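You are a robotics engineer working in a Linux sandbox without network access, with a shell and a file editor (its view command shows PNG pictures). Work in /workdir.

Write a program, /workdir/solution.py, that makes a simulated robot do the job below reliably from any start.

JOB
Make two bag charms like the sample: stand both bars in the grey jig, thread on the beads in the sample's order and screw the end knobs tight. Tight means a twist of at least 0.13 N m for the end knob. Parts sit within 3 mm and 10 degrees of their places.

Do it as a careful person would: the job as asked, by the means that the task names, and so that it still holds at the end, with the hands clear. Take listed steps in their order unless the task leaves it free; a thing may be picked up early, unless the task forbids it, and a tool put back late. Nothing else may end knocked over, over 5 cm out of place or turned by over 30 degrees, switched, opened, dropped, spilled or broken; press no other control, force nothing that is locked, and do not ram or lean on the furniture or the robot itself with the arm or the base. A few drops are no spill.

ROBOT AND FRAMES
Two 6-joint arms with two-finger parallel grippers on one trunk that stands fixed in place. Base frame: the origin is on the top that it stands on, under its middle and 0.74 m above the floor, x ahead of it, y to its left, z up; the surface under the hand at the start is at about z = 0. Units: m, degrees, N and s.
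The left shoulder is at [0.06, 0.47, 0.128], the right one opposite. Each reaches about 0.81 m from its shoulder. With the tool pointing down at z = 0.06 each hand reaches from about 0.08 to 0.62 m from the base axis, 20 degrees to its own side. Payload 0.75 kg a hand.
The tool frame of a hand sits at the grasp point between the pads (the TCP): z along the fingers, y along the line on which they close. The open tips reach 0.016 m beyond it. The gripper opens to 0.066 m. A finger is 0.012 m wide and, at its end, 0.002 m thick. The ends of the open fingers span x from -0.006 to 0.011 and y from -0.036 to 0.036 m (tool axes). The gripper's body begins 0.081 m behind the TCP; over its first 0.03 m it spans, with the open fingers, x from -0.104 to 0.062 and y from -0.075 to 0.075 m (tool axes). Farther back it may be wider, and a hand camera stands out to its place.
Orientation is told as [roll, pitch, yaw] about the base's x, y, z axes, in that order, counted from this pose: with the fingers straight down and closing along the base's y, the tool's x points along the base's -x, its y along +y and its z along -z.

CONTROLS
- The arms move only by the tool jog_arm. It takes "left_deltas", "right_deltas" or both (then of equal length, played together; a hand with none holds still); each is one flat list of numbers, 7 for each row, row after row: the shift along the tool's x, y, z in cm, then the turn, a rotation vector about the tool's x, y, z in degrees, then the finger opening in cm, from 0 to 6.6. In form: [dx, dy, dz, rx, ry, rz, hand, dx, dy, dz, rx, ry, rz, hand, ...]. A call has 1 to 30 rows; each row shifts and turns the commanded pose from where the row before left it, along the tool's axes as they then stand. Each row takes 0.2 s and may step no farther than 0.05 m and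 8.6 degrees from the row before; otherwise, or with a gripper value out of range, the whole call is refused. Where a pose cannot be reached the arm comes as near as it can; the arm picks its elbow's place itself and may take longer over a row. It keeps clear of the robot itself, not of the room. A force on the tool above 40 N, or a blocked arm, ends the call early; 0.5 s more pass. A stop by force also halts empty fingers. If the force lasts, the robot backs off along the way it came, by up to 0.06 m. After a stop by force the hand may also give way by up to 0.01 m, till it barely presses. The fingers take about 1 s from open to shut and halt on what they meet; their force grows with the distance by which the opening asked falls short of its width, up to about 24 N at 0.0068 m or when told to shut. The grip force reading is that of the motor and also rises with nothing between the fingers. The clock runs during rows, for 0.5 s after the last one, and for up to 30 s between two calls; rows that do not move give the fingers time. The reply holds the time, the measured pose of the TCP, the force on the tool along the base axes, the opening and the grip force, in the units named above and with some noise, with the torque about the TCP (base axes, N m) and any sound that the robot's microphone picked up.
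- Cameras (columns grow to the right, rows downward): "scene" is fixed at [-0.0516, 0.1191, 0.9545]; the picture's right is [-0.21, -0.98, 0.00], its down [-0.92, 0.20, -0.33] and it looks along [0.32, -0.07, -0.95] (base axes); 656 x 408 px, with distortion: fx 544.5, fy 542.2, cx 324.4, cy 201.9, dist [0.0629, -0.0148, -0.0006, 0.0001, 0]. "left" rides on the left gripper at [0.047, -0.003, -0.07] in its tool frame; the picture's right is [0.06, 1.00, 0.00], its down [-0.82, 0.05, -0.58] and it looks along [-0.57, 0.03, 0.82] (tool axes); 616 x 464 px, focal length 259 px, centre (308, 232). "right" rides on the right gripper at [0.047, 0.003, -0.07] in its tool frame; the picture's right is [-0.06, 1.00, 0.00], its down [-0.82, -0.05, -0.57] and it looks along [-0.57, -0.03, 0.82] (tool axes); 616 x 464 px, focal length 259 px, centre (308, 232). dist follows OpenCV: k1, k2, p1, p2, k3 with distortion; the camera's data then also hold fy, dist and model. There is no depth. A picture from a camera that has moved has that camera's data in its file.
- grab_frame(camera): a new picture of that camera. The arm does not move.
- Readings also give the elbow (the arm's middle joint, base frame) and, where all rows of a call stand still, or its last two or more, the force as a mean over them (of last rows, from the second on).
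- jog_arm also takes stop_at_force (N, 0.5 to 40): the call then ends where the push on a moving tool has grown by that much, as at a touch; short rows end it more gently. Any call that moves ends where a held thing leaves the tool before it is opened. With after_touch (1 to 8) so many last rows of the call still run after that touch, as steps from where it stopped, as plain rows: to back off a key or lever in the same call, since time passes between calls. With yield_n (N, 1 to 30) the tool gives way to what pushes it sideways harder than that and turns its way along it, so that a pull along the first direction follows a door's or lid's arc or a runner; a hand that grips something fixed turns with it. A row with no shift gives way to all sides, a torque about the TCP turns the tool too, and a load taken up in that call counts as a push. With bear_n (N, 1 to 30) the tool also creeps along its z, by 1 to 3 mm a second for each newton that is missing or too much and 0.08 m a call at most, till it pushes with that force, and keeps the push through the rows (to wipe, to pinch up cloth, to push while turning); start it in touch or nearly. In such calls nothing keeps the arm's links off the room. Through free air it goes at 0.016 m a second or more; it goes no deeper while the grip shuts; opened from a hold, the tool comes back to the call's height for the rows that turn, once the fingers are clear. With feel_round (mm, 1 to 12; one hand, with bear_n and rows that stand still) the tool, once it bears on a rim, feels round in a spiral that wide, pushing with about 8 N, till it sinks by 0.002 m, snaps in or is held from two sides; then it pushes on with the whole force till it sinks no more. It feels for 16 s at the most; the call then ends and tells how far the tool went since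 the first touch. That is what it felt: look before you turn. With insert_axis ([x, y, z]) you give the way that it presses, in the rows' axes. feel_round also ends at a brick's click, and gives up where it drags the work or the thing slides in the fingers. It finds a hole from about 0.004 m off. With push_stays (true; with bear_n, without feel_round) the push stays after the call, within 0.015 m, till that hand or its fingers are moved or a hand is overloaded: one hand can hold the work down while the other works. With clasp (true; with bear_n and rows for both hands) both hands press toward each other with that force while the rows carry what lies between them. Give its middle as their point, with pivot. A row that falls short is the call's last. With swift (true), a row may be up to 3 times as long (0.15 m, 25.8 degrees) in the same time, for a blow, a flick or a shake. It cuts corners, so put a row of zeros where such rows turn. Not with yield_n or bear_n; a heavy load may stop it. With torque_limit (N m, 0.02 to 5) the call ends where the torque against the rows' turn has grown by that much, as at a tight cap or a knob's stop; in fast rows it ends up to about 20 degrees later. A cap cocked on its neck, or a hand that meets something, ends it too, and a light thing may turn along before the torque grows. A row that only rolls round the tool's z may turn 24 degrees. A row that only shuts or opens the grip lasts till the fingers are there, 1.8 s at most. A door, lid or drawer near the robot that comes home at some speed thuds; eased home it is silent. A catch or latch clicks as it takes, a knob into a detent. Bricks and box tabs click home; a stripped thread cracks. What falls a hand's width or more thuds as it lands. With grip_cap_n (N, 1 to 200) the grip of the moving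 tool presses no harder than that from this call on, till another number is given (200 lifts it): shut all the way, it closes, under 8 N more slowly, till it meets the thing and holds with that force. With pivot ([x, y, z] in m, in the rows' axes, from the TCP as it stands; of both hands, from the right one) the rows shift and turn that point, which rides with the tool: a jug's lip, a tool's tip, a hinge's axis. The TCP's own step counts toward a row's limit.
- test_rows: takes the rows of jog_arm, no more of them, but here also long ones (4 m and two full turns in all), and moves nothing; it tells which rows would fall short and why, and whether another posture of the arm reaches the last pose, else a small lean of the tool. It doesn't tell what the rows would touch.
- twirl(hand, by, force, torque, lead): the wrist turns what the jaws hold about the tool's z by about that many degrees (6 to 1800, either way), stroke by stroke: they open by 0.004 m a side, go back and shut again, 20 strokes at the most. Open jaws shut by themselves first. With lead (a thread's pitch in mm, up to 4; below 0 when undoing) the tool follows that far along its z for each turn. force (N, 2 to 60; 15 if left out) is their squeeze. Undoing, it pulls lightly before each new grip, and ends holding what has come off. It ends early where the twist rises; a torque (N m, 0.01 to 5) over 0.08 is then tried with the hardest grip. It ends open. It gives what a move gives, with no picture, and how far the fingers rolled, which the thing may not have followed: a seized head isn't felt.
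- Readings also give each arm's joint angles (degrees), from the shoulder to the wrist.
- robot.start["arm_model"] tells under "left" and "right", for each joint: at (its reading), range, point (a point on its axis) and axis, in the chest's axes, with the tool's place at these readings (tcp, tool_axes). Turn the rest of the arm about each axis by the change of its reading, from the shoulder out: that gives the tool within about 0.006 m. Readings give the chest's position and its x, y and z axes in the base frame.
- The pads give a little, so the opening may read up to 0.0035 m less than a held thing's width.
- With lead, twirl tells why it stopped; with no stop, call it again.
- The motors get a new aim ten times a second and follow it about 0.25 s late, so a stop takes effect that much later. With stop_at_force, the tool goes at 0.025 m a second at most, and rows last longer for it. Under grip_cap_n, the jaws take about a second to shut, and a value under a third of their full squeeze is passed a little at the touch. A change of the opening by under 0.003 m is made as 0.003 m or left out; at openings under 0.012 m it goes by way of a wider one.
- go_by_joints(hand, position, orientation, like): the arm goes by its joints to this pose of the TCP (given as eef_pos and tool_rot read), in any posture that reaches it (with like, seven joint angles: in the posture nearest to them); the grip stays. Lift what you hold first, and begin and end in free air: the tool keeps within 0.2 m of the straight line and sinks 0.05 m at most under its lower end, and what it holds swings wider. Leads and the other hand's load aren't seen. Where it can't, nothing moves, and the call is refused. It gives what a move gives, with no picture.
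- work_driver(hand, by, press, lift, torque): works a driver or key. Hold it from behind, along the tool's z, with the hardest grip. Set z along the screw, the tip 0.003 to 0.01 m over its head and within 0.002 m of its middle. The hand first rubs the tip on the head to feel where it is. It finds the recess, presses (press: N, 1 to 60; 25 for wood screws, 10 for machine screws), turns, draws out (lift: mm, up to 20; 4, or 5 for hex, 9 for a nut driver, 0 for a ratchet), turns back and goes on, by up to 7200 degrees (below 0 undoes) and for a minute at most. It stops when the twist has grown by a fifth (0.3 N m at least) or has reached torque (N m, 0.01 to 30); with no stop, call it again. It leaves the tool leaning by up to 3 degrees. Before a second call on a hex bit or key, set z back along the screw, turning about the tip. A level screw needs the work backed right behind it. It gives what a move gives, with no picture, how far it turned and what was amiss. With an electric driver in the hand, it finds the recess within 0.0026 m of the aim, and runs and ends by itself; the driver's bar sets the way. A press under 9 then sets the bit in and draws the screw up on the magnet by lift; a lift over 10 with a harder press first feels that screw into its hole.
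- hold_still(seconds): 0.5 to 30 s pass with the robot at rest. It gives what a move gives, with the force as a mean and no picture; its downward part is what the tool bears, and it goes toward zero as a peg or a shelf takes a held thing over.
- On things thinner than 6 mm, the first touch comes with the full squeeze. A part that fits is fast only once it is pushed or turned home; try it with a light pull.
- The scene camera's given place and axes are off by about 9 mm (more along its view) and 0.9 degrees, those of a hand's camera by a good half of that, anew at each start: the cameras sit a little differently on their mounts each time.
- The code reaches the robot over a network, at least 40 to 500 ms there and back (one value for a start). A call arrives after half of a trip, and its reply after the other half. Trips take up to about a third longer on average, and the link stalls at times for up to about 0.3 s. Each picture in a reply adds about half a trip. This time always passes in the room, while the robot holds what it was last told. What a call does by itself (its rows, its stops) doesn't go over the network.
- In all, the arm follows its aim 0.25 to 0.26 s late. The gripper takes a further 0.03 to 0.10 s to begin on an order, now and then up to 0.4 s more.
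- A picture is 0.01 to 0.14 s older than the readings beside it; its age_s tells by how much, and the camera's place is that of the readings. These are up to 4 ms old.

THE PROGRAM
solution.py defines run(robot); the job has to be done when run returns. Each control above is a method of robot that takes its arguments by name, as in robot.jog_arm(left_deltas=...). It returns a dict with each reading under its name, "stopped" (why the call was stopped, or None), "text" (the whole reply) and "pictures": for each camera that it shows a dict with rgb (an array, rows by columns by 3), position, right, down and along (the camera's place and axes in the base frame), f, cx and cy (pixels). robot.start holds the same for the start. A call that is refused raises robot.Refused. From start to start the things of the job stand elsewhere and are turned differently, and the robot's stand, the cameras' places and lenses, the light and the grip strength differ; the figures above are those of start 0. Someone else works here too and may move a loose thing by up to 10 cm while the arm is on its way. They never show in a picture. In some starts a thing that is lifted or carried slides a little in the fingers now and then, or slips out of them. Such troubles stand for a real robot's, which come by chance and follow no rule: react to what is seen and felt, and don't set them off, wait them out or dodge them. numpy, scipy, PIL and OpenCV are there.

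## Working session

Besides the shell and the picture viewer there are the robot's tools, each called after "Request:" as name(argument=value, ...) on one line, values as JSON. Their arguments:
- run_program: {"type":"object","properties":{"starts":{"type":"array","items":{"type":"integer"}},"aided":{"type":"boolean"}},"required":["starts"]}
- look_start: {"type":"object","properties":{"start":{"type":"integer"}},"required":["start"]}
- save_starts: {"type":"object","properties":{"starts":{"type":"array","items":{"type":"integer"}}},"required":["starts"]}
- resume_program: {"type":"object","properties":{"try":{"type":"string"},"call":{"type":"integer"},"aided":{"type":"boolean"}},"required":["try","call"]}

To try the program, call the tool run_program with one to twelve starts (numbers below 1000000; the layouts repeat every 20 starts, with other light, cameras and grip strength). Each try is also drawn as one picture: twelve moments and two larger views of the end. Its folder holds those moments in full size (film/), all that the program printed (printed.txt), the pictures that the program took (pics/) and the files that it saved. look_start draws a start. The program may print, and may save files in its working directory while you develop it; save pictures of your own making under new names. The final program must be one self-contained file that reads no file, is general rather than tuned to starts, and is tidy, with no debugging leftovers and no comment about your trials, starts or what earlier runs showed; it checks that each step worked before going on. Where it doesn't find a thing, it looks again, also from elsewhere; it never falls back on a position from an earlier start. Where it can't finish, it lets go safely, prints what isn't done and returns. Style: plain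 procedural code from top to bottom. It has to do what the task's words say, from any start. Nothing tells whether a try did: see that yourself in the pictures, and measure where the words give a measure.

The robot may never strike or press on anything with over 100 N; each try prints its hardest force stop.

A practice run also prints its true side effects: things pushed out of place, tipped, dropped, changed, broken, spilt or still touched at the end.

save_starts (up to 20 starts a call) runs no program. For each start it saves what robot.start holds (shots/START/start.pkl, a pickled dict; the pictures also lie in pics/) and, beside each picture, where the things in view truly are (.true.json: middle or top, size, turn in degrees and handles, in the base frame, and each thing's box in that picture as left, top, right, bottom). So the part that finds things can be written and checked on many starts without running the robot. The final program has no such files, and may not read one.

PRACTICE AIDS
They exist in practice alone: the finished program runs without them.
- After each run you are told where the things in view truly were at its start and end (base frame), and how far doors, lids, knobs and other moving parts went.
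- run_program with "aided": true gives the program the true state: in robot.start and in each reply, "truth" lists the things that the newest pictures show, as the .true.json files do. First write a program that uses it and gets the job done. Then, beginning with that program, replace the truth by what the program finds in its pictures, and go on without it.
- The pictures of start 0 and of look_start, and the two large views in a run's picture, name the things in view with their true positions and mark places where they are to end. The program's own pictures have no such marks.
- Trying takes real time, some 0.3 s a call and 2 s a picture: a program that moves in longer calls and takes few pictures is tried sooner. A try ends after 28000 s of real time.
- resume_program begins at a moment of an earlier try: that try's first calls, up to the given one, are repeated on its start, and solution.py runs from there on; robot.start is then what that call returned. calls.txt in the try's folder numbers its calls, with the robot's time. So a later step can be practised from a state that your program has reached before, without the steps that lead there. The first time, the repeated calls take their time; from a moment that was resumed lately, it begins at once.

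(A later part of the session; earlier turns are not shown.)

```bash
cd /workdir && ls && ls src dev && wc -l src/* && cat build.sh && cat src/a_base.py src/b_motion.py src/b_motion2.py
```

```text
build.sh
crop.py
dbg.py
dev
ev.py
exp1.py
exp2.py
exp3.py
exp4.py
exp5.py
exp6.py
lib0.py
lib1.py
lint.py
mk.py
mont.py
off.py
p1.py
p2.py
pics
plot.py
pnp0.py
runs
shots
sol_038.py
solution.py
solution_015.py
src
src_bak1
src_bak2
src_bak3
src_bak4
start0
sub.py
t1.py
t2.py
t20.py
t21.py
t22.py
t23.py
t24.py
t25.py
t26.py
t27.py
t28.py
t29.py
t3.py
t30.py
t31.py
t32.py
t33.py
t34.py
t35.py
t36.py
t37.py
t38.py
t39.py
t4.py
t40.py
t41.py
t42.py
t43.py
t44.py
t45.py
t46.py
t47.py
t48.py
t49.py
t5.py
t50.py
t6.py
t7.py
t8.py
t9.py
v
vis0.py
dev:
e1.py
e10.py
e11.py
e12.py
e13.py
e14.py
e15.py
e2.py
e3.py
e4.py
e5.py
e6.py
e7.py
e8.py
e9.py
hooks.py

src:
a_base.py
b_motion.py
b_motion2.py
c_vision.py
d_things.py
e_calib.py
f_room.py
g_bars.py
h_pick.py
i_thread.py
j_job.py
  229 src/a_base.py
   96 src/b_motion.py
  132 src/b_motion2.py
  190 src/c_vision.py
  235 src/d_things.py
  122 src/e_calib.py
  156 src/f_room.py
  131 src/g_bars.py
  143 src/h_pick.py
  197 src/i_thread.py
   87 src/j_job.py
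 1718 total
#!/bin/bash
# build.sh final | build.sh [dev files...]
if [ "$1" = final ]; then cat src/[a-y]_*.py | grep -v '# dev$' > solution.py
else cat src/[a-y]_*.py dev/hooks.py "$@" > solution.py; fi
python -c "import ast;ast.parse(open('solution.py').read())"
"""Make two bag charms like the sample.

The right hand stands the bars in the jig and screws on the knobs; the left hand threads the beads.
Both arms are first calibrated by looking at the jig, and every thing is measured with the hand's
own camera just before it is taken or put in place. Poses are 4 x 4 matrices, in metres and radians.
"""
from types import SimpleNamespace

import cv2
import numpy as np
from scipy import ndimage
from scipy.optimize import least_squares
from scipy.spatial.transform import Rotation

MM = 0.001
DEG = np.pi / 180
UP = np.array([0.0, 0.0, 1.0])
TOOL_DOWN = np.diag([-1.0, 1.0, -1.0])
JOINTS = [0, 1, 3, 4, 5, 6]
OPEN = 66 * MM
FINGERTIP, PAD_WIDTH = 16 * MM, 13 * MM
WRIST = 200 * MM
ROW_LIMITS = np.array([49 * MM, 8.4 * DEG])

BEADS_ON_A_BAR = 5
SKY = 0.185
LEANS = np.radians([0, 12, -12, 24, -24, 35, -35, 40])
WORK_MIDDLE = np.array([0.25, -0.04, 0.0])

JIG_SIZE = np.array([140, 60, 24]) * MM
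SLOT_SIZE = np.array([14.9, 4.8]) * MM
SLOT_PLACES = (-35 * MM, 35 * MM)
HOLDER_SIZE = np.array([100, 45, 22]) * MM
HOLDER_PLACES = (-25 * MM, 25 * MM)
SAMPLE_SIZE = np.array([60, 90, 26]) * MM
PLATE_SIZE = np.array([6, 70, 150]) * MM
PLATE_PLACE = 24 * MM
SAMPLE_STACK = np.array([-6, 0, 24]) * MM
TRAY_FLOOR = 4 * MM

# A bar's frame lies in the middle of its collar's underside, with x along the tab's width.
COLLAR_HEIGHT = 9 * MM
SHAFT_RADIUS, BAR_HEIGHT = 2 * MM, 82 * MM
BAR_GRIP = 41 * MM

# Each kind of round thing: its radius, its height, the radius of its flat ends and its hue.
KINDS = {
    "teal": (7.3 * MM, 14 * MM, 5.6 * MM, 175),
    "white": (8.05 * MM, 10 * MM, 6.5 * MM, None),
    "pink": (9.7 * MM, 16 * MM, 5.7 * MM, 338),
    "yellow": (8.05 * MM, 10 * MM, 6.5 * MM, 48),
    "blue": (8.35 * MM, 13 * MM, 5.3 * MM, 228),
    "red": (9.7 * MM, 16 * MM, 5.7 * MM, 1),
    "purple": (7.3 * MM, 14 * MM, 5.6 * MM, 272),
    "knob": (7.55 * MM, 16 * MM, 7.55 * MM, 37),
}
BEADS = [kind for kind in KINDS if kind != "knob"]
BORE_RADIUS, COUNTERSINK = 2.5 * MM, 1.3 * MM
KNOB_PROFILE = np.array([[6.6, -8], [7.6, -7], [7.6, 2], [6.9, 4.4], [4.3, 6.7], [0, 8]]) * MM
THREAD_START, THREAD_PITCH, THREAD_TURNS = 5.7 * MM, 0.7 * MM, 6
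SNUG, TIGHT = 0.1, 0.13


class Trouble(Exception):
    """A step has not worked."""


class Dropped(Trouble):
    """A held thing has left the fingers."""


# ---------------------------------------------------------------- geometry

def pose(position=(0, 0, 0), axes=None):
    result = np.eye(4)
    result[:3, 3] = position
    if axes is not None:
        result[:3, :3] = axes
    return result


def rotation(vector):
    return cv2.Rodrigues(np.asarray(vector, float))[0]


def rotation_vector(axes):
    return Rotation.from_matrix(axes).as_rotvec()


def nudge(six):
    """The pose of a small shift (first three numbers) and turn (last three)."""
    return pose(six[:3], rotation(six[3:]))


def difference(start, end):
    """The shift and turn that lead from one pose to another, in the axes of the first."""
    step = inverse(start) @ end
    return np.r_[step[:3, 3], rotation_vector(step[:3, :3])]


def inverse(frame):
    return pose(-frame[:3, :3].T @ frame[:3, 3], frame[:3, :3].T)


def apply(frame, points):
    return np.asarray(points) @ frame[:3, :3].T + frame[:3, 3]


def shifted(frame, shift):
    return pose(frame[:3, 3] + shift, frame[:3, :3])


def unit(vectors):
    return vectors / np.maximum(np.linalg.norm(vectors, axis=-1, keepdims=True), 1e-12)


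def flat_pose(x, y, yaw, z=0.0):
    return pose([x, y, z], rotation(UP * yaw))


def level(frame, height):
    return flat_pose(frame[0, 3], frame[1, 3], heading(frame[:3, 0]), height)


def heading(vector):
    return np.arctan2(vector[1], vector[0])


def wrap(angle):
    return (angle + np.pi) % (2 * np.pi) - np.pi


def tool_axes(yaw, lean=0.0):
    """Tool axes with the camera looking towards yaw and the fingers leaning that way by lean."""
    return rotation(UP * yaw) @ rotation([0, -lean, 0]) @ TOOL_DOWN


def true_axes(columns):
    u, _, v = np.linalg.svd(np.array(columns, float).T)
    return u @ v


# ---------------------------------------------------------------- arm model

def read_pose(reply, name):
    turn = Rotation.from_euler("xyz", reply[name + "_tool_rot"], degrees=True)
    return pose(reply[name + "_eef_pos"], turn.as_matrix() @ TOOL_DOWN)


def told_camera(picture):
    return pose(picture["position"], true_axes([picture[key] for key in ("right", "down", "along")]))


def make_arm(robot, name, room):
    start = robot.start
    model = start["arm_model"][name]
    chest = np.array(start["chest position"])
    arm = SimpleNamespace(robot=robot, name=name, side=1 if name == "left" else -1, whites=[])
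    arm.room, arm.room_floor = room, SKY - 0.02
    arm.zero = np.radians(model["at"])[JOINTS]
    arm.limits = np.radians(model["range"])[JOINTS]
    arm.points = np.array(model["point"])[JOINTS] + chest
    arm.axes = unit(np.array(model["axis"])[JOINTS])
    arm.home = pose(model["tcp"] + chest, true_axes(model["tool_axes"]))
    arm.told_mount = inverse(read_pose(start, name)) @ told_camera(start["pictures"][name])
    arm.mount = arm.told_mount
    arm.offsets = np.zeros(6)
    arm.base = np.eye(4)
    arm.lead = np.zeros(6)
    arm.grip, arm.holding, arm.source = OPEN, None, None
    take_readings(arm, start)
    return arm


def forward(arm, joints):
    """The tool's pose and its Jacobian at these joint angles, by the robot's own model."""
    frame = np.eye(4)
    axes, points = [], []
    for axis, point, angle in zip(arm.axes, arm.points, joints - arm.zero):
        axes.append(frame[:3, :3] @ axis)
        points.append(apply(frame, point))
        turn = rotation(axis * angle)
        frame = frame @ pose(point - turn @ point, turn)
    tool = frame @ arm.home
    return tool, np.vstack([np.cross(axes, tool[:3, 3] - np.array(points)).T, np.transpose(axes)])


def solve_joints(arm, goal, joints):
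    """Joint angles near the given ones at which the robot's own model reaches the goal, or None."""
    for _ in range(30):
        tool, jacobian = forward(arm, joints)
        miss = np.r_[goal[:3, 3] - tool[:3, 3], rotation_vector(goal[:3, :3] @ tool[:3, :3].T)]
        if np.abs(miss).max() < 1e-5:
            return joints
        step = np.linalg.solve(jacobian.T @ jacobian + 1e-6 * np.eye(6), jacobian.T @ miss)
        joints = joints + step * min(1.0, 0.4 / np.abs(step).max())
    return None


def take_readings(arm, reply):
    coarse = np.radians(reply[arm.name + "_joint angles"])[JOINTS]
    fine = solve_joints(arm, read_pose(reply, arm.name), coarse)
    arm.joints = coarse if fine is None else fine
    arm.width = reply[arm.name + "_grip_width"]
    arm.force = np.array(reply.get(arm.name + "_mean force", reply[arm.name + "_force"]))


def tool_pose(arm, joints=None):
    """Where the tool truly is, by the calibration."""
    return arm.base @ forward(arm, (arm.joints if joints is None else joints) + arm.offsets)[0]


def solve_true(arm, goal, joints):
    found = solve_joints(arm, inverse(arm.base) @ goal, joints + arm.offsets)
    return None if found is None else found - arm.offsets


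def joints_for(arm, goal, spare=0.0):
    """The joint readings at which the tool truly has this pose, or None unless it is in reach with this to spare."""
    wrist = apply(inverse(arm.base) @ goal, [0, 0, -WRIST]) - arm.points[1]
    if not 0.14 + spare < np.linalg.norm(wrist) < 0.602 - spare:
        return None
    roll = arm.side * wrap(heading(goal[:3, 1]) - np.pi / 2 - heading(wrist))
    joints = solve_true(arm, goal, np.array([-arm.side * heading(wrist), 15 * DEG, 80 * DEG, 0, 75 * DEG, roll]))
    if joints is None:
        return None
    joints[5] = wrap(joints[5])
    margins = np.r_[joints - arm.limits[:, 0], arm.limits[:, 1] - joints, joints[4] - 11 * DEG, 79 * DEG - abs(joints[3])]
    return joints if margins.min() > 2.5 * DEG + spare / WRIST else None


# ---------------------------------------------------------------- moving

def control(arm, name, **arguments):
    reply = getattr(arm.robot, name)(**arguments)
    take_readings(arm, reply)
    if arm.holding and reply["stopped"]:
        take_readings(arm, arm.robot.hold_still(seconds=0.5))
    if arm.holding and arm.width < (1.2 * MM if arm.holding == "bar" else 9 * MM):
        lost, arm.holding, arm.lead = arm.holding, None, np.zeros(6)
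        raise Dropped(f"a {lost} part has slipped out of the {arm.name} hand")
    return reply


def send_rows(arm, steps, **options):
    rows = [np.r_[step[:3] * 100, step[3:] / DEG, arm.grip * 100] for step in steps]
    return control(arm, "jog_arm", **{arm.name + "_deltas": np.ravel(rows).tolist()}, **options)


def friction_band(joints):
    """How far the command must lead each joint before it moves; for the shoulder this grows with the reach."""
    return np.radians([0.1, 0.55, 0.4, 0.22, 0.25, 0.08]) + [0, 0.008 * joints[1], 0, 0, 0, 0]


def send_aims(arm, aims, last_lead, **options):
    """Take the commanded pose through these joint angles, and keep track of how far it leads the arm."""
    before, steps = arm.joints, []
    for start, end in zip([arm.joints + arm.lead] + aims, aims):
        for count in range(1, 100):
            frames = [forward(arm, joints)[0] for joints in np.linspace(start, end, count + 1)]
            parts = np.array([difference(*pair) for pair in zip(frames, frames[1:])])
            if np.all(np.linalg.norm(parts.reshape(-1, 2, 3), axis=2) < ROW_LIMITS):
                break
        steps.extend(parts)
    for first in range(0, len(steps), 30):
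        if send_rows(arm, steps[first:first + 30], **options)["stopped"]:
            arm.lead = np.zeros(6)
            return False
    dragged = (arm.joints - before) * np.sign(last_lead) > 0.3 * DEG
    band = friction_band(arm.joints)
    left_over = np.clip(aims[-1] - arm.joints, -1.3 * band, 1.3 * band)
    arm.lead = np.where(dragged & (np.abs(last_lead) > 0.9 * band), last_lead, left_over)
    return True


def line_path(arm, start, goal, step):
    """Joint angles that carry the tool along a straight line, while it turns as the joints allow."""
    ends = [tool_pose(arm, start), tool_pose(arm, goal)]
    turning = [tool_pose(arm, start + (goal - start) * share) for share in np.linspace(0, 1, 5)]
    turn = max(np.linalg.norm(difference(*pair)[3:]) for pair in zip(turning, turning[1:])) * 4
    count = int(1.3 * max(np.linalg.norm(ends[1][:3, 3] - ends[0][:3, 3]) / step, turn / (7 * DEG))) + 1
    path = []
    for share in np.arange(1, count + 1) / count:
        share -= 0.3 * np.sin(2 * np.pi * share) / (2 * np.pi)
        joints = start + (goal - start) * share
        frame = pose(ends[0][:3, 3] * (1 - share) + ends[1][:3, 3] * share, tool_pose(arm, joints)[:3, :3])
        straight = solve_true(arm, frame, joints)
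        path.append(joints if straight is None else straight)
    return path


def move(arm, *goals, step=42 * MM, **options):
    """Move the tool through these poses. The command leads each joint by its friction band."""
    joints, lead, aims = arm.joints, arm.lead, []
    for goal in goals:
        target = joints_for(arm, goal)
        if target is None:
            raise Trouble(f"the {arm.name} hand cannot reach {np.round(goal[:3, 3], 3)}")
        for point in line_path(arm, joints, target, step):
            change = point - joints
            share = np.minimum(np.abs(change) / (0.1 * DEG), 1)
            lead = lead + (np.sign(change) * friction_band(point) - lead) * share
            joints = point
            aims.append(joints + lead)
    return send_aims(arm, aims, lead, **options)


def miss_of(arm, goal):
    return tool_pose(arm)[:3, 3] - goal[:3, 3]


def settle(arm, goal, tolerance, tries):
    for _ in range(tries):
        if np.linalg.norm(miss_of(arm, goal) * [1, 1, 0.5]) < tolerance or not move(arm, goal):
            break


def relax(arm):
    """Take the strain off the joints, so that the arm does not creep."""
    send_aims(arm, [arm.joints], np.zeros(6))


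def set_grip(arm, opening, **options):
    arm.grip, arm.holding = opening, None
    return send_rows(arm, [np.zeros(6)], **options)


# ---------------------------------------------------------------- keeping clear

def hand_boxes(opening, overhang=0.0):
    """Boxes in the tool's frame that hold the fingers, a thing that juts out of them, the body and the camera."""
    depths = np.array([0, 10, 22, 36, 52, 72, 97]) * MM
    boxes = []
    for near, far in zip(depths, depths[1:]):
        side = min(opening / 2 + 2 * MM + 0.48 * far, 75 * MM)
        boxes.append([[-6 * MM - 0.38 * far, -side, FINGERTIP - far], [9 * MM + 0.15 * far, side, FINGERTIP - near]])
    boxes.append([[-8 * MM, -8 * MM, 0], [8 * MM, 8 * MM, FINGERTIP + overhang]])
    boxes.append([[-0.104, -0.075, -0.2], [0.062, 0.075, -0.081]])
    boxes.append([[0.045, -0.023, -0.09], [0.066, 0.023, -0.058]])
    boxes.append([[0.03, -0.023, -0.102], [0.078, 0.023, -0.07]])
    return np.array(boxes)


def lowest_point(frame, boxes):
    return frame[2, 3] + np.minimum(boxes[:, 0] * frame[2, :3], boxes[:, 1] * frame[2, :3]).sum(axis=1).min()


def clearance(frame, boxes, points):
    """How far the hand is from the nearest of these points; below zero, how deep it is in them."""
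    near = points[np.linalg.norm(points - frame[:3, 3], axis=1) < 0.22]
    local = apply(inverse(frame), near)[:, None]
    outside = np.maximum(boxes[:, 0] - local, local - boxes[:, 1])
    gaps = np.linalg.norm(np.maximum(outside, 0), axis=2) + np.minimum(outside.max(axis=2), 0)
    return gaps.min(initial=0.1)


def obstacles(room, *left_out):
    return np.vstack([np.zeros((0, 3))] + [points for name, points in room.items() if name not in left_out])


def block_points(frame, size, middle=(0, 0)):
    """Points all over a block that stands on the table."""
    spans = [np.linspace(-side / 2, side / 2, int(side / 0.012) + 2) for side in size]
    points = np.stack(np.meshgrid(*spans), axis=-1).reshape(-1, 3) + [*middle, size[2] / 2 - frame[2, 3]]
    return apply(frame, points)


def post_points(place, radius, top):
    heights = np.arange(top, 0, -0.01)
    ring = radius * np.array([[np.cos(angle), np.sin(angle)] for angle in np.arange(6) * np.pi / 3])
    return np.array([[*(place[:2] + offset), height] for offset in ring for height in heights])


def raised(arm, frame, height):
    """The pose at this height over the given one, or nearer to the shoulder where that is out of reach."""
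    inward = unit((arm.points[1] - frame[:3, 3]) * [1, 1, 0])
    for pull in np.arange(0, 0.2, 0.015):
        higher = shifted(frame, UP * max(height - frame[2, 3], 0) + inward * pull)
        if joints_for(arm, higher) is not None:
            return higher
    return None


def lift(arm, rise):
    """Raise the hand by this much."""
    frame = tool_pose(arm)
    goal = raised(arm, frame, frame[2, 3] + rise)
    if goal is None:
        send_rows(arm, [np.r_[frame[2, :3] * rise / 5, 0, 0, 0]] * 5)
    else:
        move(arm, goal)


def lower(arm, goal_at, heights):
    for height in heights:
        move(arm, goal_at(height))


def travel(arm, goal, overhang=0.0):
    """Go up, across and down to the goal, as low as the things on the way allow."""
    boxes = hand_boxes(max(arm.grip, arm.width), overhang)
    points = obstacles(arm.room)
    start = tool_pose(arm)
    best = None
    for height in [max(start[2, 3], goal[2, 3]), 0.1, 0.135, 0.17, 0.205, 0.24, 0.28]:
        if height < max(start[2, 3], goal[2, 3]):
            continue
        stops = [raised(arm, start, height), raised(arm, goal, height)]
        if any(stop is None for stop in stops):
            continue
        way = [tool_pose(arm, joints) for joints in line_path(arm, *(joints_for(arm, stop) for stop in stops), 0.02)]
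        room = min(min(clearance(frame, boxes, points), lowest_point(frame, boxes) - arm.room_floor) for frame in way)
        if best is None or room > best[0]:
            best = room, stops
        if room > 15 * MM:
            break
    stops = [] if best is None else [stop for stop, end in zip(best[1], (start, goal))
                                     if np.linalg.norm(stop[:3, 3] - end[:3, 3]) > 5 * MM]
    if not move(arm, *stops, goal):
        raise Trouble(f"the {arm.name} hand was stopped on its way")


def park(arm):
    travel(arm, pose([0.32, arm.side * 0.4, 0.29], tool_axes(0)))


def choose(arm, options, opening, *left_out, spare=8 * MM):
    """The option whose poses are all in reach and that costs least, counting tight places and a stretched arm."""
    boxes, points = hand_boxes(opening), obstacles(arm.room, *left_out)
    best, least = None, np.inf
    for option in sorted(options, key=lambda option: option.cost):
        if option.cost > least:
            break
        room = min(min(clearance(frame, boxes, points), lowest_point(frame, boxes[-3:]) - 8 * MM)
                   for frame in option.poses)
        cost = option.cost + (max(0.0, 14 * MM - room) / (6 * MM)) ** 2
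        if room > 0 and cost < least:
            joints = [joints_for(arm, frame, spare) for frame in option.poses]
            if all(angles is not None for angles in joints):
                cost += max(0.0, 32 * DEG - min(angles[2] for angles in joints)) / (15 * DEG)
                if cost < least:
                    best, least = option, cost
                    best.room = room  # dev
    if best is not None:
        best.cost = least
        if hasattr(best, 'lean'): say('  chose cost %.2f room %.0f' % (least, best.room / MM), {k: round(v / DEG) for k, v in vars(best).items() if k in ('yaw', 'lean')})  # dev
    return best


def cheapest(plans):
    return min((plan for plan in plans if plan is not None), key=lambda plan: plan.cost, default=None)


def yaws_from(arm, place, step=15 * DEG):
    """All headings for the hand over this place, each with its turn away from straight outward."""
    outward = heading(place - arm.points[1])
    return [(outward + turn, abs(turn)) for turn in np.arange(-165 * DEG, 166 * DEG, step)]
```

```bash
cd /workdir && cat src/c_vision.py src/d_things.py
```

```text
# ---------------------------------------------------------------- measuring in pictures

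def look(arm):
    return make_view(arm, arm.robot.grab_frame(camera=arm.name)["pictures"][arm.name])


def table_colour(rgb):
    colours = rgb[::4, ::4].reshape(-1, 3)
    grey = colours.mean(axis=1)
    bright = (grey > np.percentile(grey, 60)) & (colours.max(axis=1) <= max(250, np.percentile(colours, 70)))
    return np.median(colours[bright] / grey[bright, None], axis=0) * np.median(grey[bright])


def make_view(arm, picture):
    """A picture with its camera. Colours are scaled so that the table is white, with the value 1."""
    view = SimpleNamespace(arm=arm, focal=picture["f"], grip=arm.width)
    view.centre = np.array([picture["cx"], picture["cy"]]) - 0.5
    rgb = np.asarray(picture["rgb"], np.float32)
    if len(arm.whites) < 12:
        arm.whites.append(table_colour(rgb))
    view.rgb = cv2.GaussianBlur(rgb / np.median(arm.whites, axis=0), (0, 0), 0.7)
    view.grey = view.rgb.mean(axis=2)
    view.warmth = view.rgb[..., 0] - view.rgb[..., 2]
    joints = solve_joints(arm, told_camera(picture) @ inverse(arm.told_mount), arm.joints)
    view.joints = arm.joints if joints is None else joints
    place_view(view)
    view.free = beside_fingers(view)
    return view


def beside_fingers(view):
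    """A mask of the pixels that the fingers do not hide."""
    corners = np.array([[7.5, 0, 16], [7.5, 3, 16], [-6, 0, 16], [-6, 3, 16], [13, 3, -34], [15, 50, -34],
                        [-30, 5, -52], [0, 8, -75], [20, 60, -70]]) * MM + [0, view.grip / 2, 0]
    mask = np.ones(view.grey.shape, np.float32)
    for side in (-1, 1):
        pixels = project(view, apply(view.tool, corners * [1, side, 1]))
        cv2.fillConvexPoly(mask, cv2.convexHull(np.round(pixels).astype(np.int32)), 0)
    return cv2.erode(mask, np.ones((7, 7), np.uint8))


def place_view(view):
    view.tool = tool_pose(view.arm, view.joints)
    view.camera = view.tool @ view.arm.mount


def project(view, points):
    seen = apply(inverse(view.camera), points)
    return seen[..., :2] / np.maximum(seen[..., 2:], 1e-3) * view.focal + view.centre


def sight_lines(view, pixels):
    flat = (np.asarray(pixels, float) - view.centre) / view.focal
    return unit(np.concatenate([flat, np.ones(flat.shape[:-1] + (1,))], -1)) @ view.camera[:3, :3].T


def on_level(view, pixels, height):
    """The points at this height that the pixels show."""
    lines = sight_lines(view, pixels)
    return view.camera[:3, 3] + lines * (height - view.camera[2, 3]) / np.minimum(lines[..., 2:], -1e-3)


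def sample(image, pixels):
    pixels = np.asarray(pixels, np.float32)
    rows = pixels.reshape(-1, pixels.shape[-2], 2)
    values = cv2.remap(image, rows, None, cv2.INTER_LINEAR, borderMode=cv2.BORDER_REPLICATE)
    return values.reshape(pixels.shape[:-1] + image.shape[2:])


def in_picture(view, pixels, margin=0):
    size = np.array(view.rgb.shape[1::-1]) - 1
    return np.all((pixels >= margin) & (pixels <= size - margin), axis=-1)


def find_edges(image, pixels, normals, reach, least, share):
    """Going along each normal, the offset of the first edge with at least this share of the strongest."""
    steps = np.arange(-reach - 1, reach + 1.1, 0.5)
    lines = pixels[:, None] + normals[:, None] * steps[:, None]
    along = normals[:, None, ::-1] * [-1, 1]
    profile = np.mean([sample(image, lines + along * k) for k in (-1, 0, 1)], axis=0)
    change = profile[:, 2:] - profile[:, :-2]
    slope = np.linalg.norm(change, axis=2) if image.ndim == 3 else -change
    inner = slope[:, 1:-1]
    peak = (inner >= slope[:, :-2]) & (inner > slope[:, 2:])
    peak &= inner > np.maximum(share * inner.max(axis=1, keepdims=True), least)
    rows, at = np.arange(len(pixels)), peak.argmax(axis=1) + 1
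    before, top, after = slope[rows, at - 1], slope[rows, at], slope[rows, at + 1]
    fraction = (before - after) / np.minimum(before - 2 * top + after, -1e-6)
    return steps[at + 1] + 0.25 * np.clip(fraction, -1, 1), peak.any(axis=1)


def fit_outline(view, image, outline, guess, spread, reaches, least, share, in_hand=False):
    """Move a thing from its guessed pose until its outline lies on the edges in the image.

    outline(eye) gives points of the outline and directions that lead out of it, both in the thing's
    own frame, for an eye at that place. spread tells how far the guess may be off, along and about
    the thing's own axes.
    """
    frame = guess
    prior = np.diag(1 / np.square(spread))
    for reach in reaches:
        points, outward = outline(apply(inverse(frame), view.camera[:3, 3]))
        pixels = project(view, apply(frame, points))
        normals = edge_normals(view, frame, points, outward)
        shown = in_picture(view, pixels, reach + 2)
        if not in_hand:
            shown &= sample(view.free, pixels) > 0.99
        offsets, found = find_edges(image, pixels, normals, reach, least, share)
        found &= shown
        edges = pixels + normals * offsets[:, None]
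        for _ in range(4):
            misses = np.sum((edges - project(view, apply(frame, points))) * normals, axis=1)
            weights = found / (1 + np.square(misses / max(0.4, reach / 5))) ** 2 / max(0.5, reach / 3) ** 2
            slopes = outline_slopes(view, frame, points, normals)
            knowledge = slopes.T @ (slopes * weights[:, None])
            pull = slopes.T @ (weights * misses) + prior @ difference(frame, guess)
            frame = frame @ nudge(np.linalg.solve(knowledge + prior, pull))
    good = found & (np.abs(misses) < 0.7)
    return SimpleNamespace(pose=frame, knowledge=knowledge, good=good, shown=shown,
                           score=good.sum() / max(shown.sum(), 1), pixels=pixels, edges=edges)


def best_shift(view, outline, frame, shifts):
    """The frame moved by the shift that lays most of the outline on edges, and how well it does so."""
    points, outward = outline(apply(inverse(frame), view.camera[:3, 3]))
    normals = 1.2 * edge_normals(view, frame, points, outward)
    pixels = project(view, apply(frame, points) + shifts[:, None])
    change = np.linalg.norm(sample(view.rgb, pixels + normals) - sample(view.rgb, pixels - normals), axis=2)
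    scores = np.mean(change / (change + 0.06), axis=1)
    return shifted(frame, shifts[scores.argmax()]), scores.max()


def edge_normals(view, frame, points, outward):
    """The picture's normals to an outline whose outward directions stand square to the sight lines."""
    seen = inverse(view.camera) @ frame
    return unit((outward @ seen[:3, :3].T)[:, :2])


def outline_slopes(view, frame, points, normals):
    """How far each point moves along its normal in the picture when the thing is nudged."""
    seen = inverse(view.camera) @ frame
    at = apply(seen, points)
    gradient = np.c_[normals, -np.sum(normals * at[:, :2], axis=1) / at[:, 2]] * view.focal / at[:, 2:]
    gradient = gradient @ seen[:3, :3]
    return np.c_[gradient, np.cross(points, gradient)]


def straight_edge(eye, start, end, inside, step):
    """Outline points along a straight edge of a face; inside is any point of that face."""
    start, end = np.asarray(start, float), np.asarray(end, float)
    count = max(2, int(np.linalg.norm(end - start) / step))
    points = start + np.outer((np.arange(count) + 1) / (count + 1), end - start)
    outward = unit(np.cross(end - start, start - eye))
    outward *= np.sign(outward @ (start - inside))
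    return points, np.tile(outward, (count, 1))


def rectangle(eye, middle, size, step, hole=False):
    corners = [middle + np.array([x * size[0], y * size[1], 0]) / 2
               for x, y in ((1, 1), (-1, 1), (-1, -1), (1, -1))]
    points, outward = joined(straight_edge(eye, corners[k - 1], corners[k], middle, step) for k in range(4))
    return points, -outward if hole else outward


def round_outline(eye, profile, count=40):
    """The outline of a turned body about the z axis; its profile lists radii and heights."""
    across = unit(np.cross(eye, [0, 1e-3, 1]))
    angles = (np.arange(count) + 0.5) * 2 * np.pi / count
    outward = np.outer(np.cos(angles), across) + np.outer(np.sin(angles), unit(np.cross(eye, across)))
    for _ in range(3):
        sideways = np.linalg.norm(outward[:, :2], axis=1, keepdims=True)
        radius, height = profile[np.argmax(np.c_[sideways, outward[:, 2]] @ profile.T, axis=1)].T
        points = np.c_[unit(outward[:, :2]) * radius[:, None], height]
        lines = unit(points - eye)
        outward = unit(outward - lines * np.sum(outward * lines, axis=1, keepdims=True))
    return points, outward


def circle(eye, radius, height, count=16):
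    angles = np.arange(count) * 2 * np.pi / count
    spokes = np.c_[np.cos(angles), np.sin(angles), np.zeros(count)]
    points = spokes * radius + UP * height
    outward = unit(np.cross(np.cross(UP, spokes), points - eye))
    return points, outward * np.sign(np.sum(outward * spokes, axis=1, keepdims=True))


def joined(outlines):
    return tuple(np.vstack(part) for part in zip(*outlines))


# ---------------------------------------------------------------- the jig, the holder and the sample

def warm_mask(view):
    return view.warmth > 0.2 * (view.rgb[..., 0] + view.rgb[..., 2]) + 0.03


def block_guesses(view, mask, size):
    """A pose for each patch of the mask that is about as large as a block of this size.

    A block's frame lies in the middle of its top.
    """
    mask = cv2.morphologyEx(mask.astype(np.uint8), cv2.MORPH_OPEN, np.ones((5, 5), np.uint8))
    guesses = []
    for contour in cv2.findContours(mask, cv2.RETR_EXTERNAL, cv2.CHAIN_APPROX_NONE)[0]:
        points = on_level(view, contour[:, 0], 0.7 * size[2])[:, :2]
        middle, sides, angle = cv2.minAreaRect((points / MM).astype(np.float32))
        short, long = np.sort(sides) * MM / np.sort(size[:2])
        near = np.linalg.norm(np.array(middle) * MM - view.camera[:2, 3]) < 0.45
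        if near and 0.6 < short < 2 and 0.7 < long < 1.6:
            guesses += [flat_pose(*np.array(middle) * MM, (angle + turn) * DEG, size[2]) for turn in (0, 90)]
    return guesses


def fit_jig(view, guess, spread, reaches, slots=SLOT_PLACES):
    def outline(eye):
        holes = [rectangle(eye, np.array([x, 0, 0]), SLOT_SIZE, 2.4 * MM, hole=True) for x in slots]
        return joined([rectangle(eye, np.zeros(3), JIG_SIZE, 3.5 * MM)] + holes)
    return fit_outline(view, np.dstack([view.warmth, 0.2 * view.grey]), outline, guess, spread, reaches, 0.008, 0.5)


def find_jig(view, spread, slots=SLOT_PLACES):
    """Find the jig anywhere in the picture by its bluish tint."""
    tint = cv2.GaussianBlur(view.warmth / (view.grey + 0.05), (0, 0), 1.5)
    fits = [fit_jig(view, guess @ nudge([0, 0, 0, roll * spread[3], 0, 0]), spread, (14, 8, 5, 3, 2, 2), slots)
            for limit in (-0.035, -0.06)
            for guess in block_guesses(view, (tint < limit) & (view.grey > 0.25), JIG_SIZE)
            for roll in (0, -1.5, 1.5)]
    best = max(fits, key=lambda fit: fit.good.sum(), default=None)
    return best if best is not None and best.score > 0.7 and best.good.mean() > 0.55 else None


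def fit_block(view, size, guess, spread, reaches):
    def outline(eye):
        return rectangle(eye, np.zeros(3), size, 3 * MM)
    return fit_outline(view, view.warmth, outline, guess, spread, reaches, 0.02, 0.5)


def wooden_blocks(view, size):
    """Fits of a block of this size to each patch of wood in the picture, the best first."""
    spread = np.array([10 * MM, 10 * MM, 1.5 * MM, 0.5 * DEG, 0.5 * DEG, 20 * DEG])
    fits = [fit_block(view, size, guess, spread, (12, 8, 5, 3, 2))
            for guess in block_guesses(view, warm_mask(view), size)]
    return sorted((fit for fit in fits if fit.shown.mean() > 0.85), key=lambda fit: -fit.score)


def find_holder(view):
    fits = wooden_blocks(view, HOLDER_SIZE)
    return level(fits[0].pose, HOLDER_SIZE[2]) if fits and fits[0].score > 0.72 else None


def find_sample(view):
    """The frame of the sample's foot, with x towards its dark back plate."""
    for fit in wooden_blocks(view, SAMPLE_SIZE):
        for turn in (0, np.pi):
            frame = level(fit.pose, SAMPLE_SIZE[2]) @ flat_pose(0, 0, turn)
            face = [[PLATE_PLACE, y * MM, z * MM] for y in (-28, -20, 20, 28) for z in range(15, 110, 10)]
            pixels = project(view, apply(frame, face))
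            dark = (sample(view.grey, pixels) < 0.55) & (np.abs(sample(view.warmth, pixels)) < 0.08)
            if fit.score > 0.5 and dark.mean() > 0.8:
                return frame
    return None


# ---------------------------------------------------------------- bars

def bar_shows(view, slot, lowest):
    """Whether the picture shows a bar upright in this slot, from this height up."""
    heights = np.linspace(lowest, BAR_HEIGHT - 3 * MM, 12)
    side = unit(np.cross(slot[:3, 3] - view.camera[:3, 3], UP))
    pixels = project(view, apply(slot, np.outer(heights, UP))[:, None] + np.outer(np.arange(-2, 3) * 0.7 * MM, side))
    golden = looks_like(sample(view.rgb, pixels), "knob", 25).any(axis=1)
    return golden.mean() > 0.6


def goldness(view):
    red, green, blue = np.moveaxis(view.rgb, -1, 0)
    return np.clip((np.minimum(red, 1.3 * green) - blue) / (red + blue + 0.1) / 0.3, 0, 1)


def tip_outline(eye):
    """The outline of a bar's threaded end, whose frame lies at the very tip."""
    end = np.array([[SHAFT_RADIUS, -30 * MM], [SHAFT_RADIUS, -2 * MM], [0.9 * MM, 0]])
    points, outward = round_outline(eye, end, 24)
    cap = points[:, 2] > -3 * MM
    sides = np.outer(np.tile([-1, 1], 5), unit(np.cross(eye, UP)))
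    flanks = sides * SHAFT_RADIUS - np.outer(np.repeat(np.arange(3, 8), 2) * MM, UP)
    return np.vstack([points[cap], flanks]), np.vstack([outward[cap], sides])


def tip_shift(view, tip, shifts):
    """The one of these shifts by which the picture shows a bar's tip beside this point; zero if it shows none."""
    points, outward = tip_outline(view.camera[:3, 3] - tip)
    normals = 1.2 * edge_normals(view, pose(tip), points, outward)
    pixels = project(view, tip + points + shifts[:, None])
    image = goldness(view)
    scores = np.mean(sample(image, pixels - normals) - sample(image, pixels + normals), axis=1)
    say('  tip %.2f' % scores.max(), shifts[scores.argmax()] / MM)  # dev
    return shifts[scores.argmax()] * (scores.max() > 0.46)


# ---------------------------------------------------------------- beads and knobs

def hue_of(colours):
    red, green, blue = np.moveaxis(colours, -1, 0)
    return np.degrees(np.arctan2(np.sqrt(3) * (green - blue), 2 * red - green - blue))


def coloured(colours):
    return np.ptp(colours, axis=-1) > 0.25 * colours.max(axis=-1) + 0.04


def looks_like(colours, kind, tolerance=14):
    if kind == "white":
        return ~coloured(colours)
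    return coloured(colours) & (np.abs(wrap((hue_of(colours) - KINDS[kind][3]) * DEG)) < tolerance * DEG)


def kind_of(colour):
    """The kind of coloured thing whose hue is nearest to that of this colour."""
    return min((kind for kind in KINDS if kind != "white"),
               key=lambda kind: abs(wrap((hue_of(colour) - KINDS[kind][3]) * DEG)))


def read_stack(view, foot, count):
    """The kinds of so many beads that lie on one another from this point up, and how sure the least sure is."""
    found, sure = [], 1.0
    for _ in range(count):
        shares = {kind: side_share(view, foot, kind) for kind in BEADS}
        found.append(max(shares, key=shares.get))
        sure = min(sure, shares[found[-1]])
        foot = foot + UP * KINDS[found[-1]][1]
    return found, min(sure, 2 * side_share(view, foot + UP * 2 * MM, "knob"))


def side_share(view, foot, kind):
    """How much of the near side of a thing that stands on this point has the colour of its kind."""
    radius, height = KINDS[kind][:2]
    sight = unit(foot + UP * height / 2 - view.camera[:3, 3])
    side = unit(np.cross(sight, UP))
    points = [foot + UP * height / 2 + radius * (down * np.cross(sight, side) + across * side)
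              for down in (0.4, 0.55, 0.7) for across in (-0.4, -0.2, 0, 0.2, 0.4)]
    colours = sample(view.rgb, project(view, points))
    return np.mean(looks_like(colours, kind) & (colours.mean(axis=1) > (0.3 if kind == "white" else 0)))


def round_patches(view, mask):
    """The roundish patches of a mask that are about as large as a bead or a knob."""
    found = []
    for contour in cv2.findContours(mask.astype(np.uint8), cv2.RETR_EXTERNAL, cv2.CHAIN_APPROX_NONE)[0]:
        hull = cv2.convexHull(contour)
        moments = cv2.moments(hull)
        if moments["m00"] < 25 or cv2.contourArea(contour) < 0.6 * moments["m00"]:
            continue
        pixel = np.array([moments["m10"], moments["m01"]]) / moments["m00"]
        distance = np.linalg.norm(on_level(view, pixel, 10 * MM) - view.camera[:3, 3])
        radii = np.linalg.norm(sight_lines(view, hull[:, 0]) - sight_lines(view, pixel), axis=1) * distance
        whole = np.all(in_picture(view, hull[:, 0], 1)) and sample(view.free, hull[:, 0]).min() > 0
        if whole and distance < 0.5 and 5.5 * MM < radii.max() < 13.5 * MM and radii.min() > 0.45 * radii.max():
            inside = np.argwhere(cv2.fillConvexPoly(np.zeros(mask.shape, np.uint8), hull, 1))
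            around = sample(view.rgb, pixel + (hull[:, 0] - pixel) * 1.6)
            found.append(SimpleNamespace(pixel=pixel, colours=view.rgb[inside[:, 0], inside[:, 1]],
                                         around=np.median(around, axis=0)))
    return found


def things_in(view):
    """The beads and knobs that the picture shows, each with its kind and its pose."""
    ground = cv2.resize(cv2.medianBlur(np.uint8(np.clip(view.grey[::4, ::4], 0, 1) * 255), 25), view.grey.shape[::-1])
    bright = (view.grey > ground / 255 * 1.6) & (view.grey > 0.45)
    found = []
    for patch in round_patches(view, coloured(view.rgb) | bright):
        tinted = patch.colours[coloured(patch.colours)]
        kind = kind_of(np.median(tinted, axis=0)) if len(tinted) > 0.2 * len(patch.colours) else "white"
        on_tray = patch.around.mean() < 0.58
        if kind in ("yellow", "knob"):
            kind = "yellow" if hue_of(np.median(tinted, axis=0)) > (40 if on_tray else 45) else "knob"
        if not coloured(patch.around) and (on_tray or kind != "white"):
            floor = TRAY_FLOOR if on_tray and kind != "knob" else 0.0
            height = floor + KINDS[kind][1] / 2
            found.append(SimpleNamespace(kind=kind, height=height, pose=pose(on_level(view, patch.pixel, height))))
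    return found


def profile_of(kind):
    """Radii and heights along the side of a round thing, whose frame lies in its middle."""
    radius, height, end, _ = KINDS[kind]
    if kind == "knob":
        return KNOB_PROFILE
    if height < 1.3 * radius:
        rounding = radius - end
        return np.array([[end, -height / 2], [radius, rounding - height / 2],
                         [radius, height / 2 - rounding], [end, height / 2]])
    shares = np.linspace(-1, 1, 15)
    return np.c_[np.sqrt(radius ** 2 - (radius ** 2 - end ** 2) * shares ** 2), shares * height / 2]


def outline_of(kind, bore=True):
    profile = profile_of(kind)

    def outline(eye):
        parts = [round_outline(eye, profile)]
        if bore and kind != "knob" and abs(unit(eye)[2]) > 0.55:
            parts.append(circle(eye, BORE_RADIUS, np.sign(eye[2]) * (profile[-1, 1] - COUNTERSINK)))
        return joined(parts)
    return outline


def fit_round(view, kind, guess, shifts, spread, bore=True):
    """Fit a bead or a knob, starting from the best of these shifts; colour tells how much of it has its colour."""
    outline = outline_of(kind, bore)
    start, strength = best_shift(view, outline, guess, shifts)
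    fit = fit_outline(view, view.rgb, outline, start, spread, (2.5, 2, 1.5), 0.012, 0.6, in_hand=True)
    middle = project(view, fit.pose[:3, 3])
    inner = middle + (fit.pixels[:40] - middle) * np.array([0.55, 0.8])[:, None, None]
    fit.colour = looks_like(sample(view.rgb, inner), kind).mean()
    fit.strength = strength
    return fit


def grid(first, first_reach, second, second_reach, step=0.6 * MM):
    """Shifts along two directions."""
    return np.array([first * a + second * b for a in np.arange(-first_reach, first_reach + step / 2, step)
                     for b in np.arange(-second_reach, second_reach + step / 2, step)])
```

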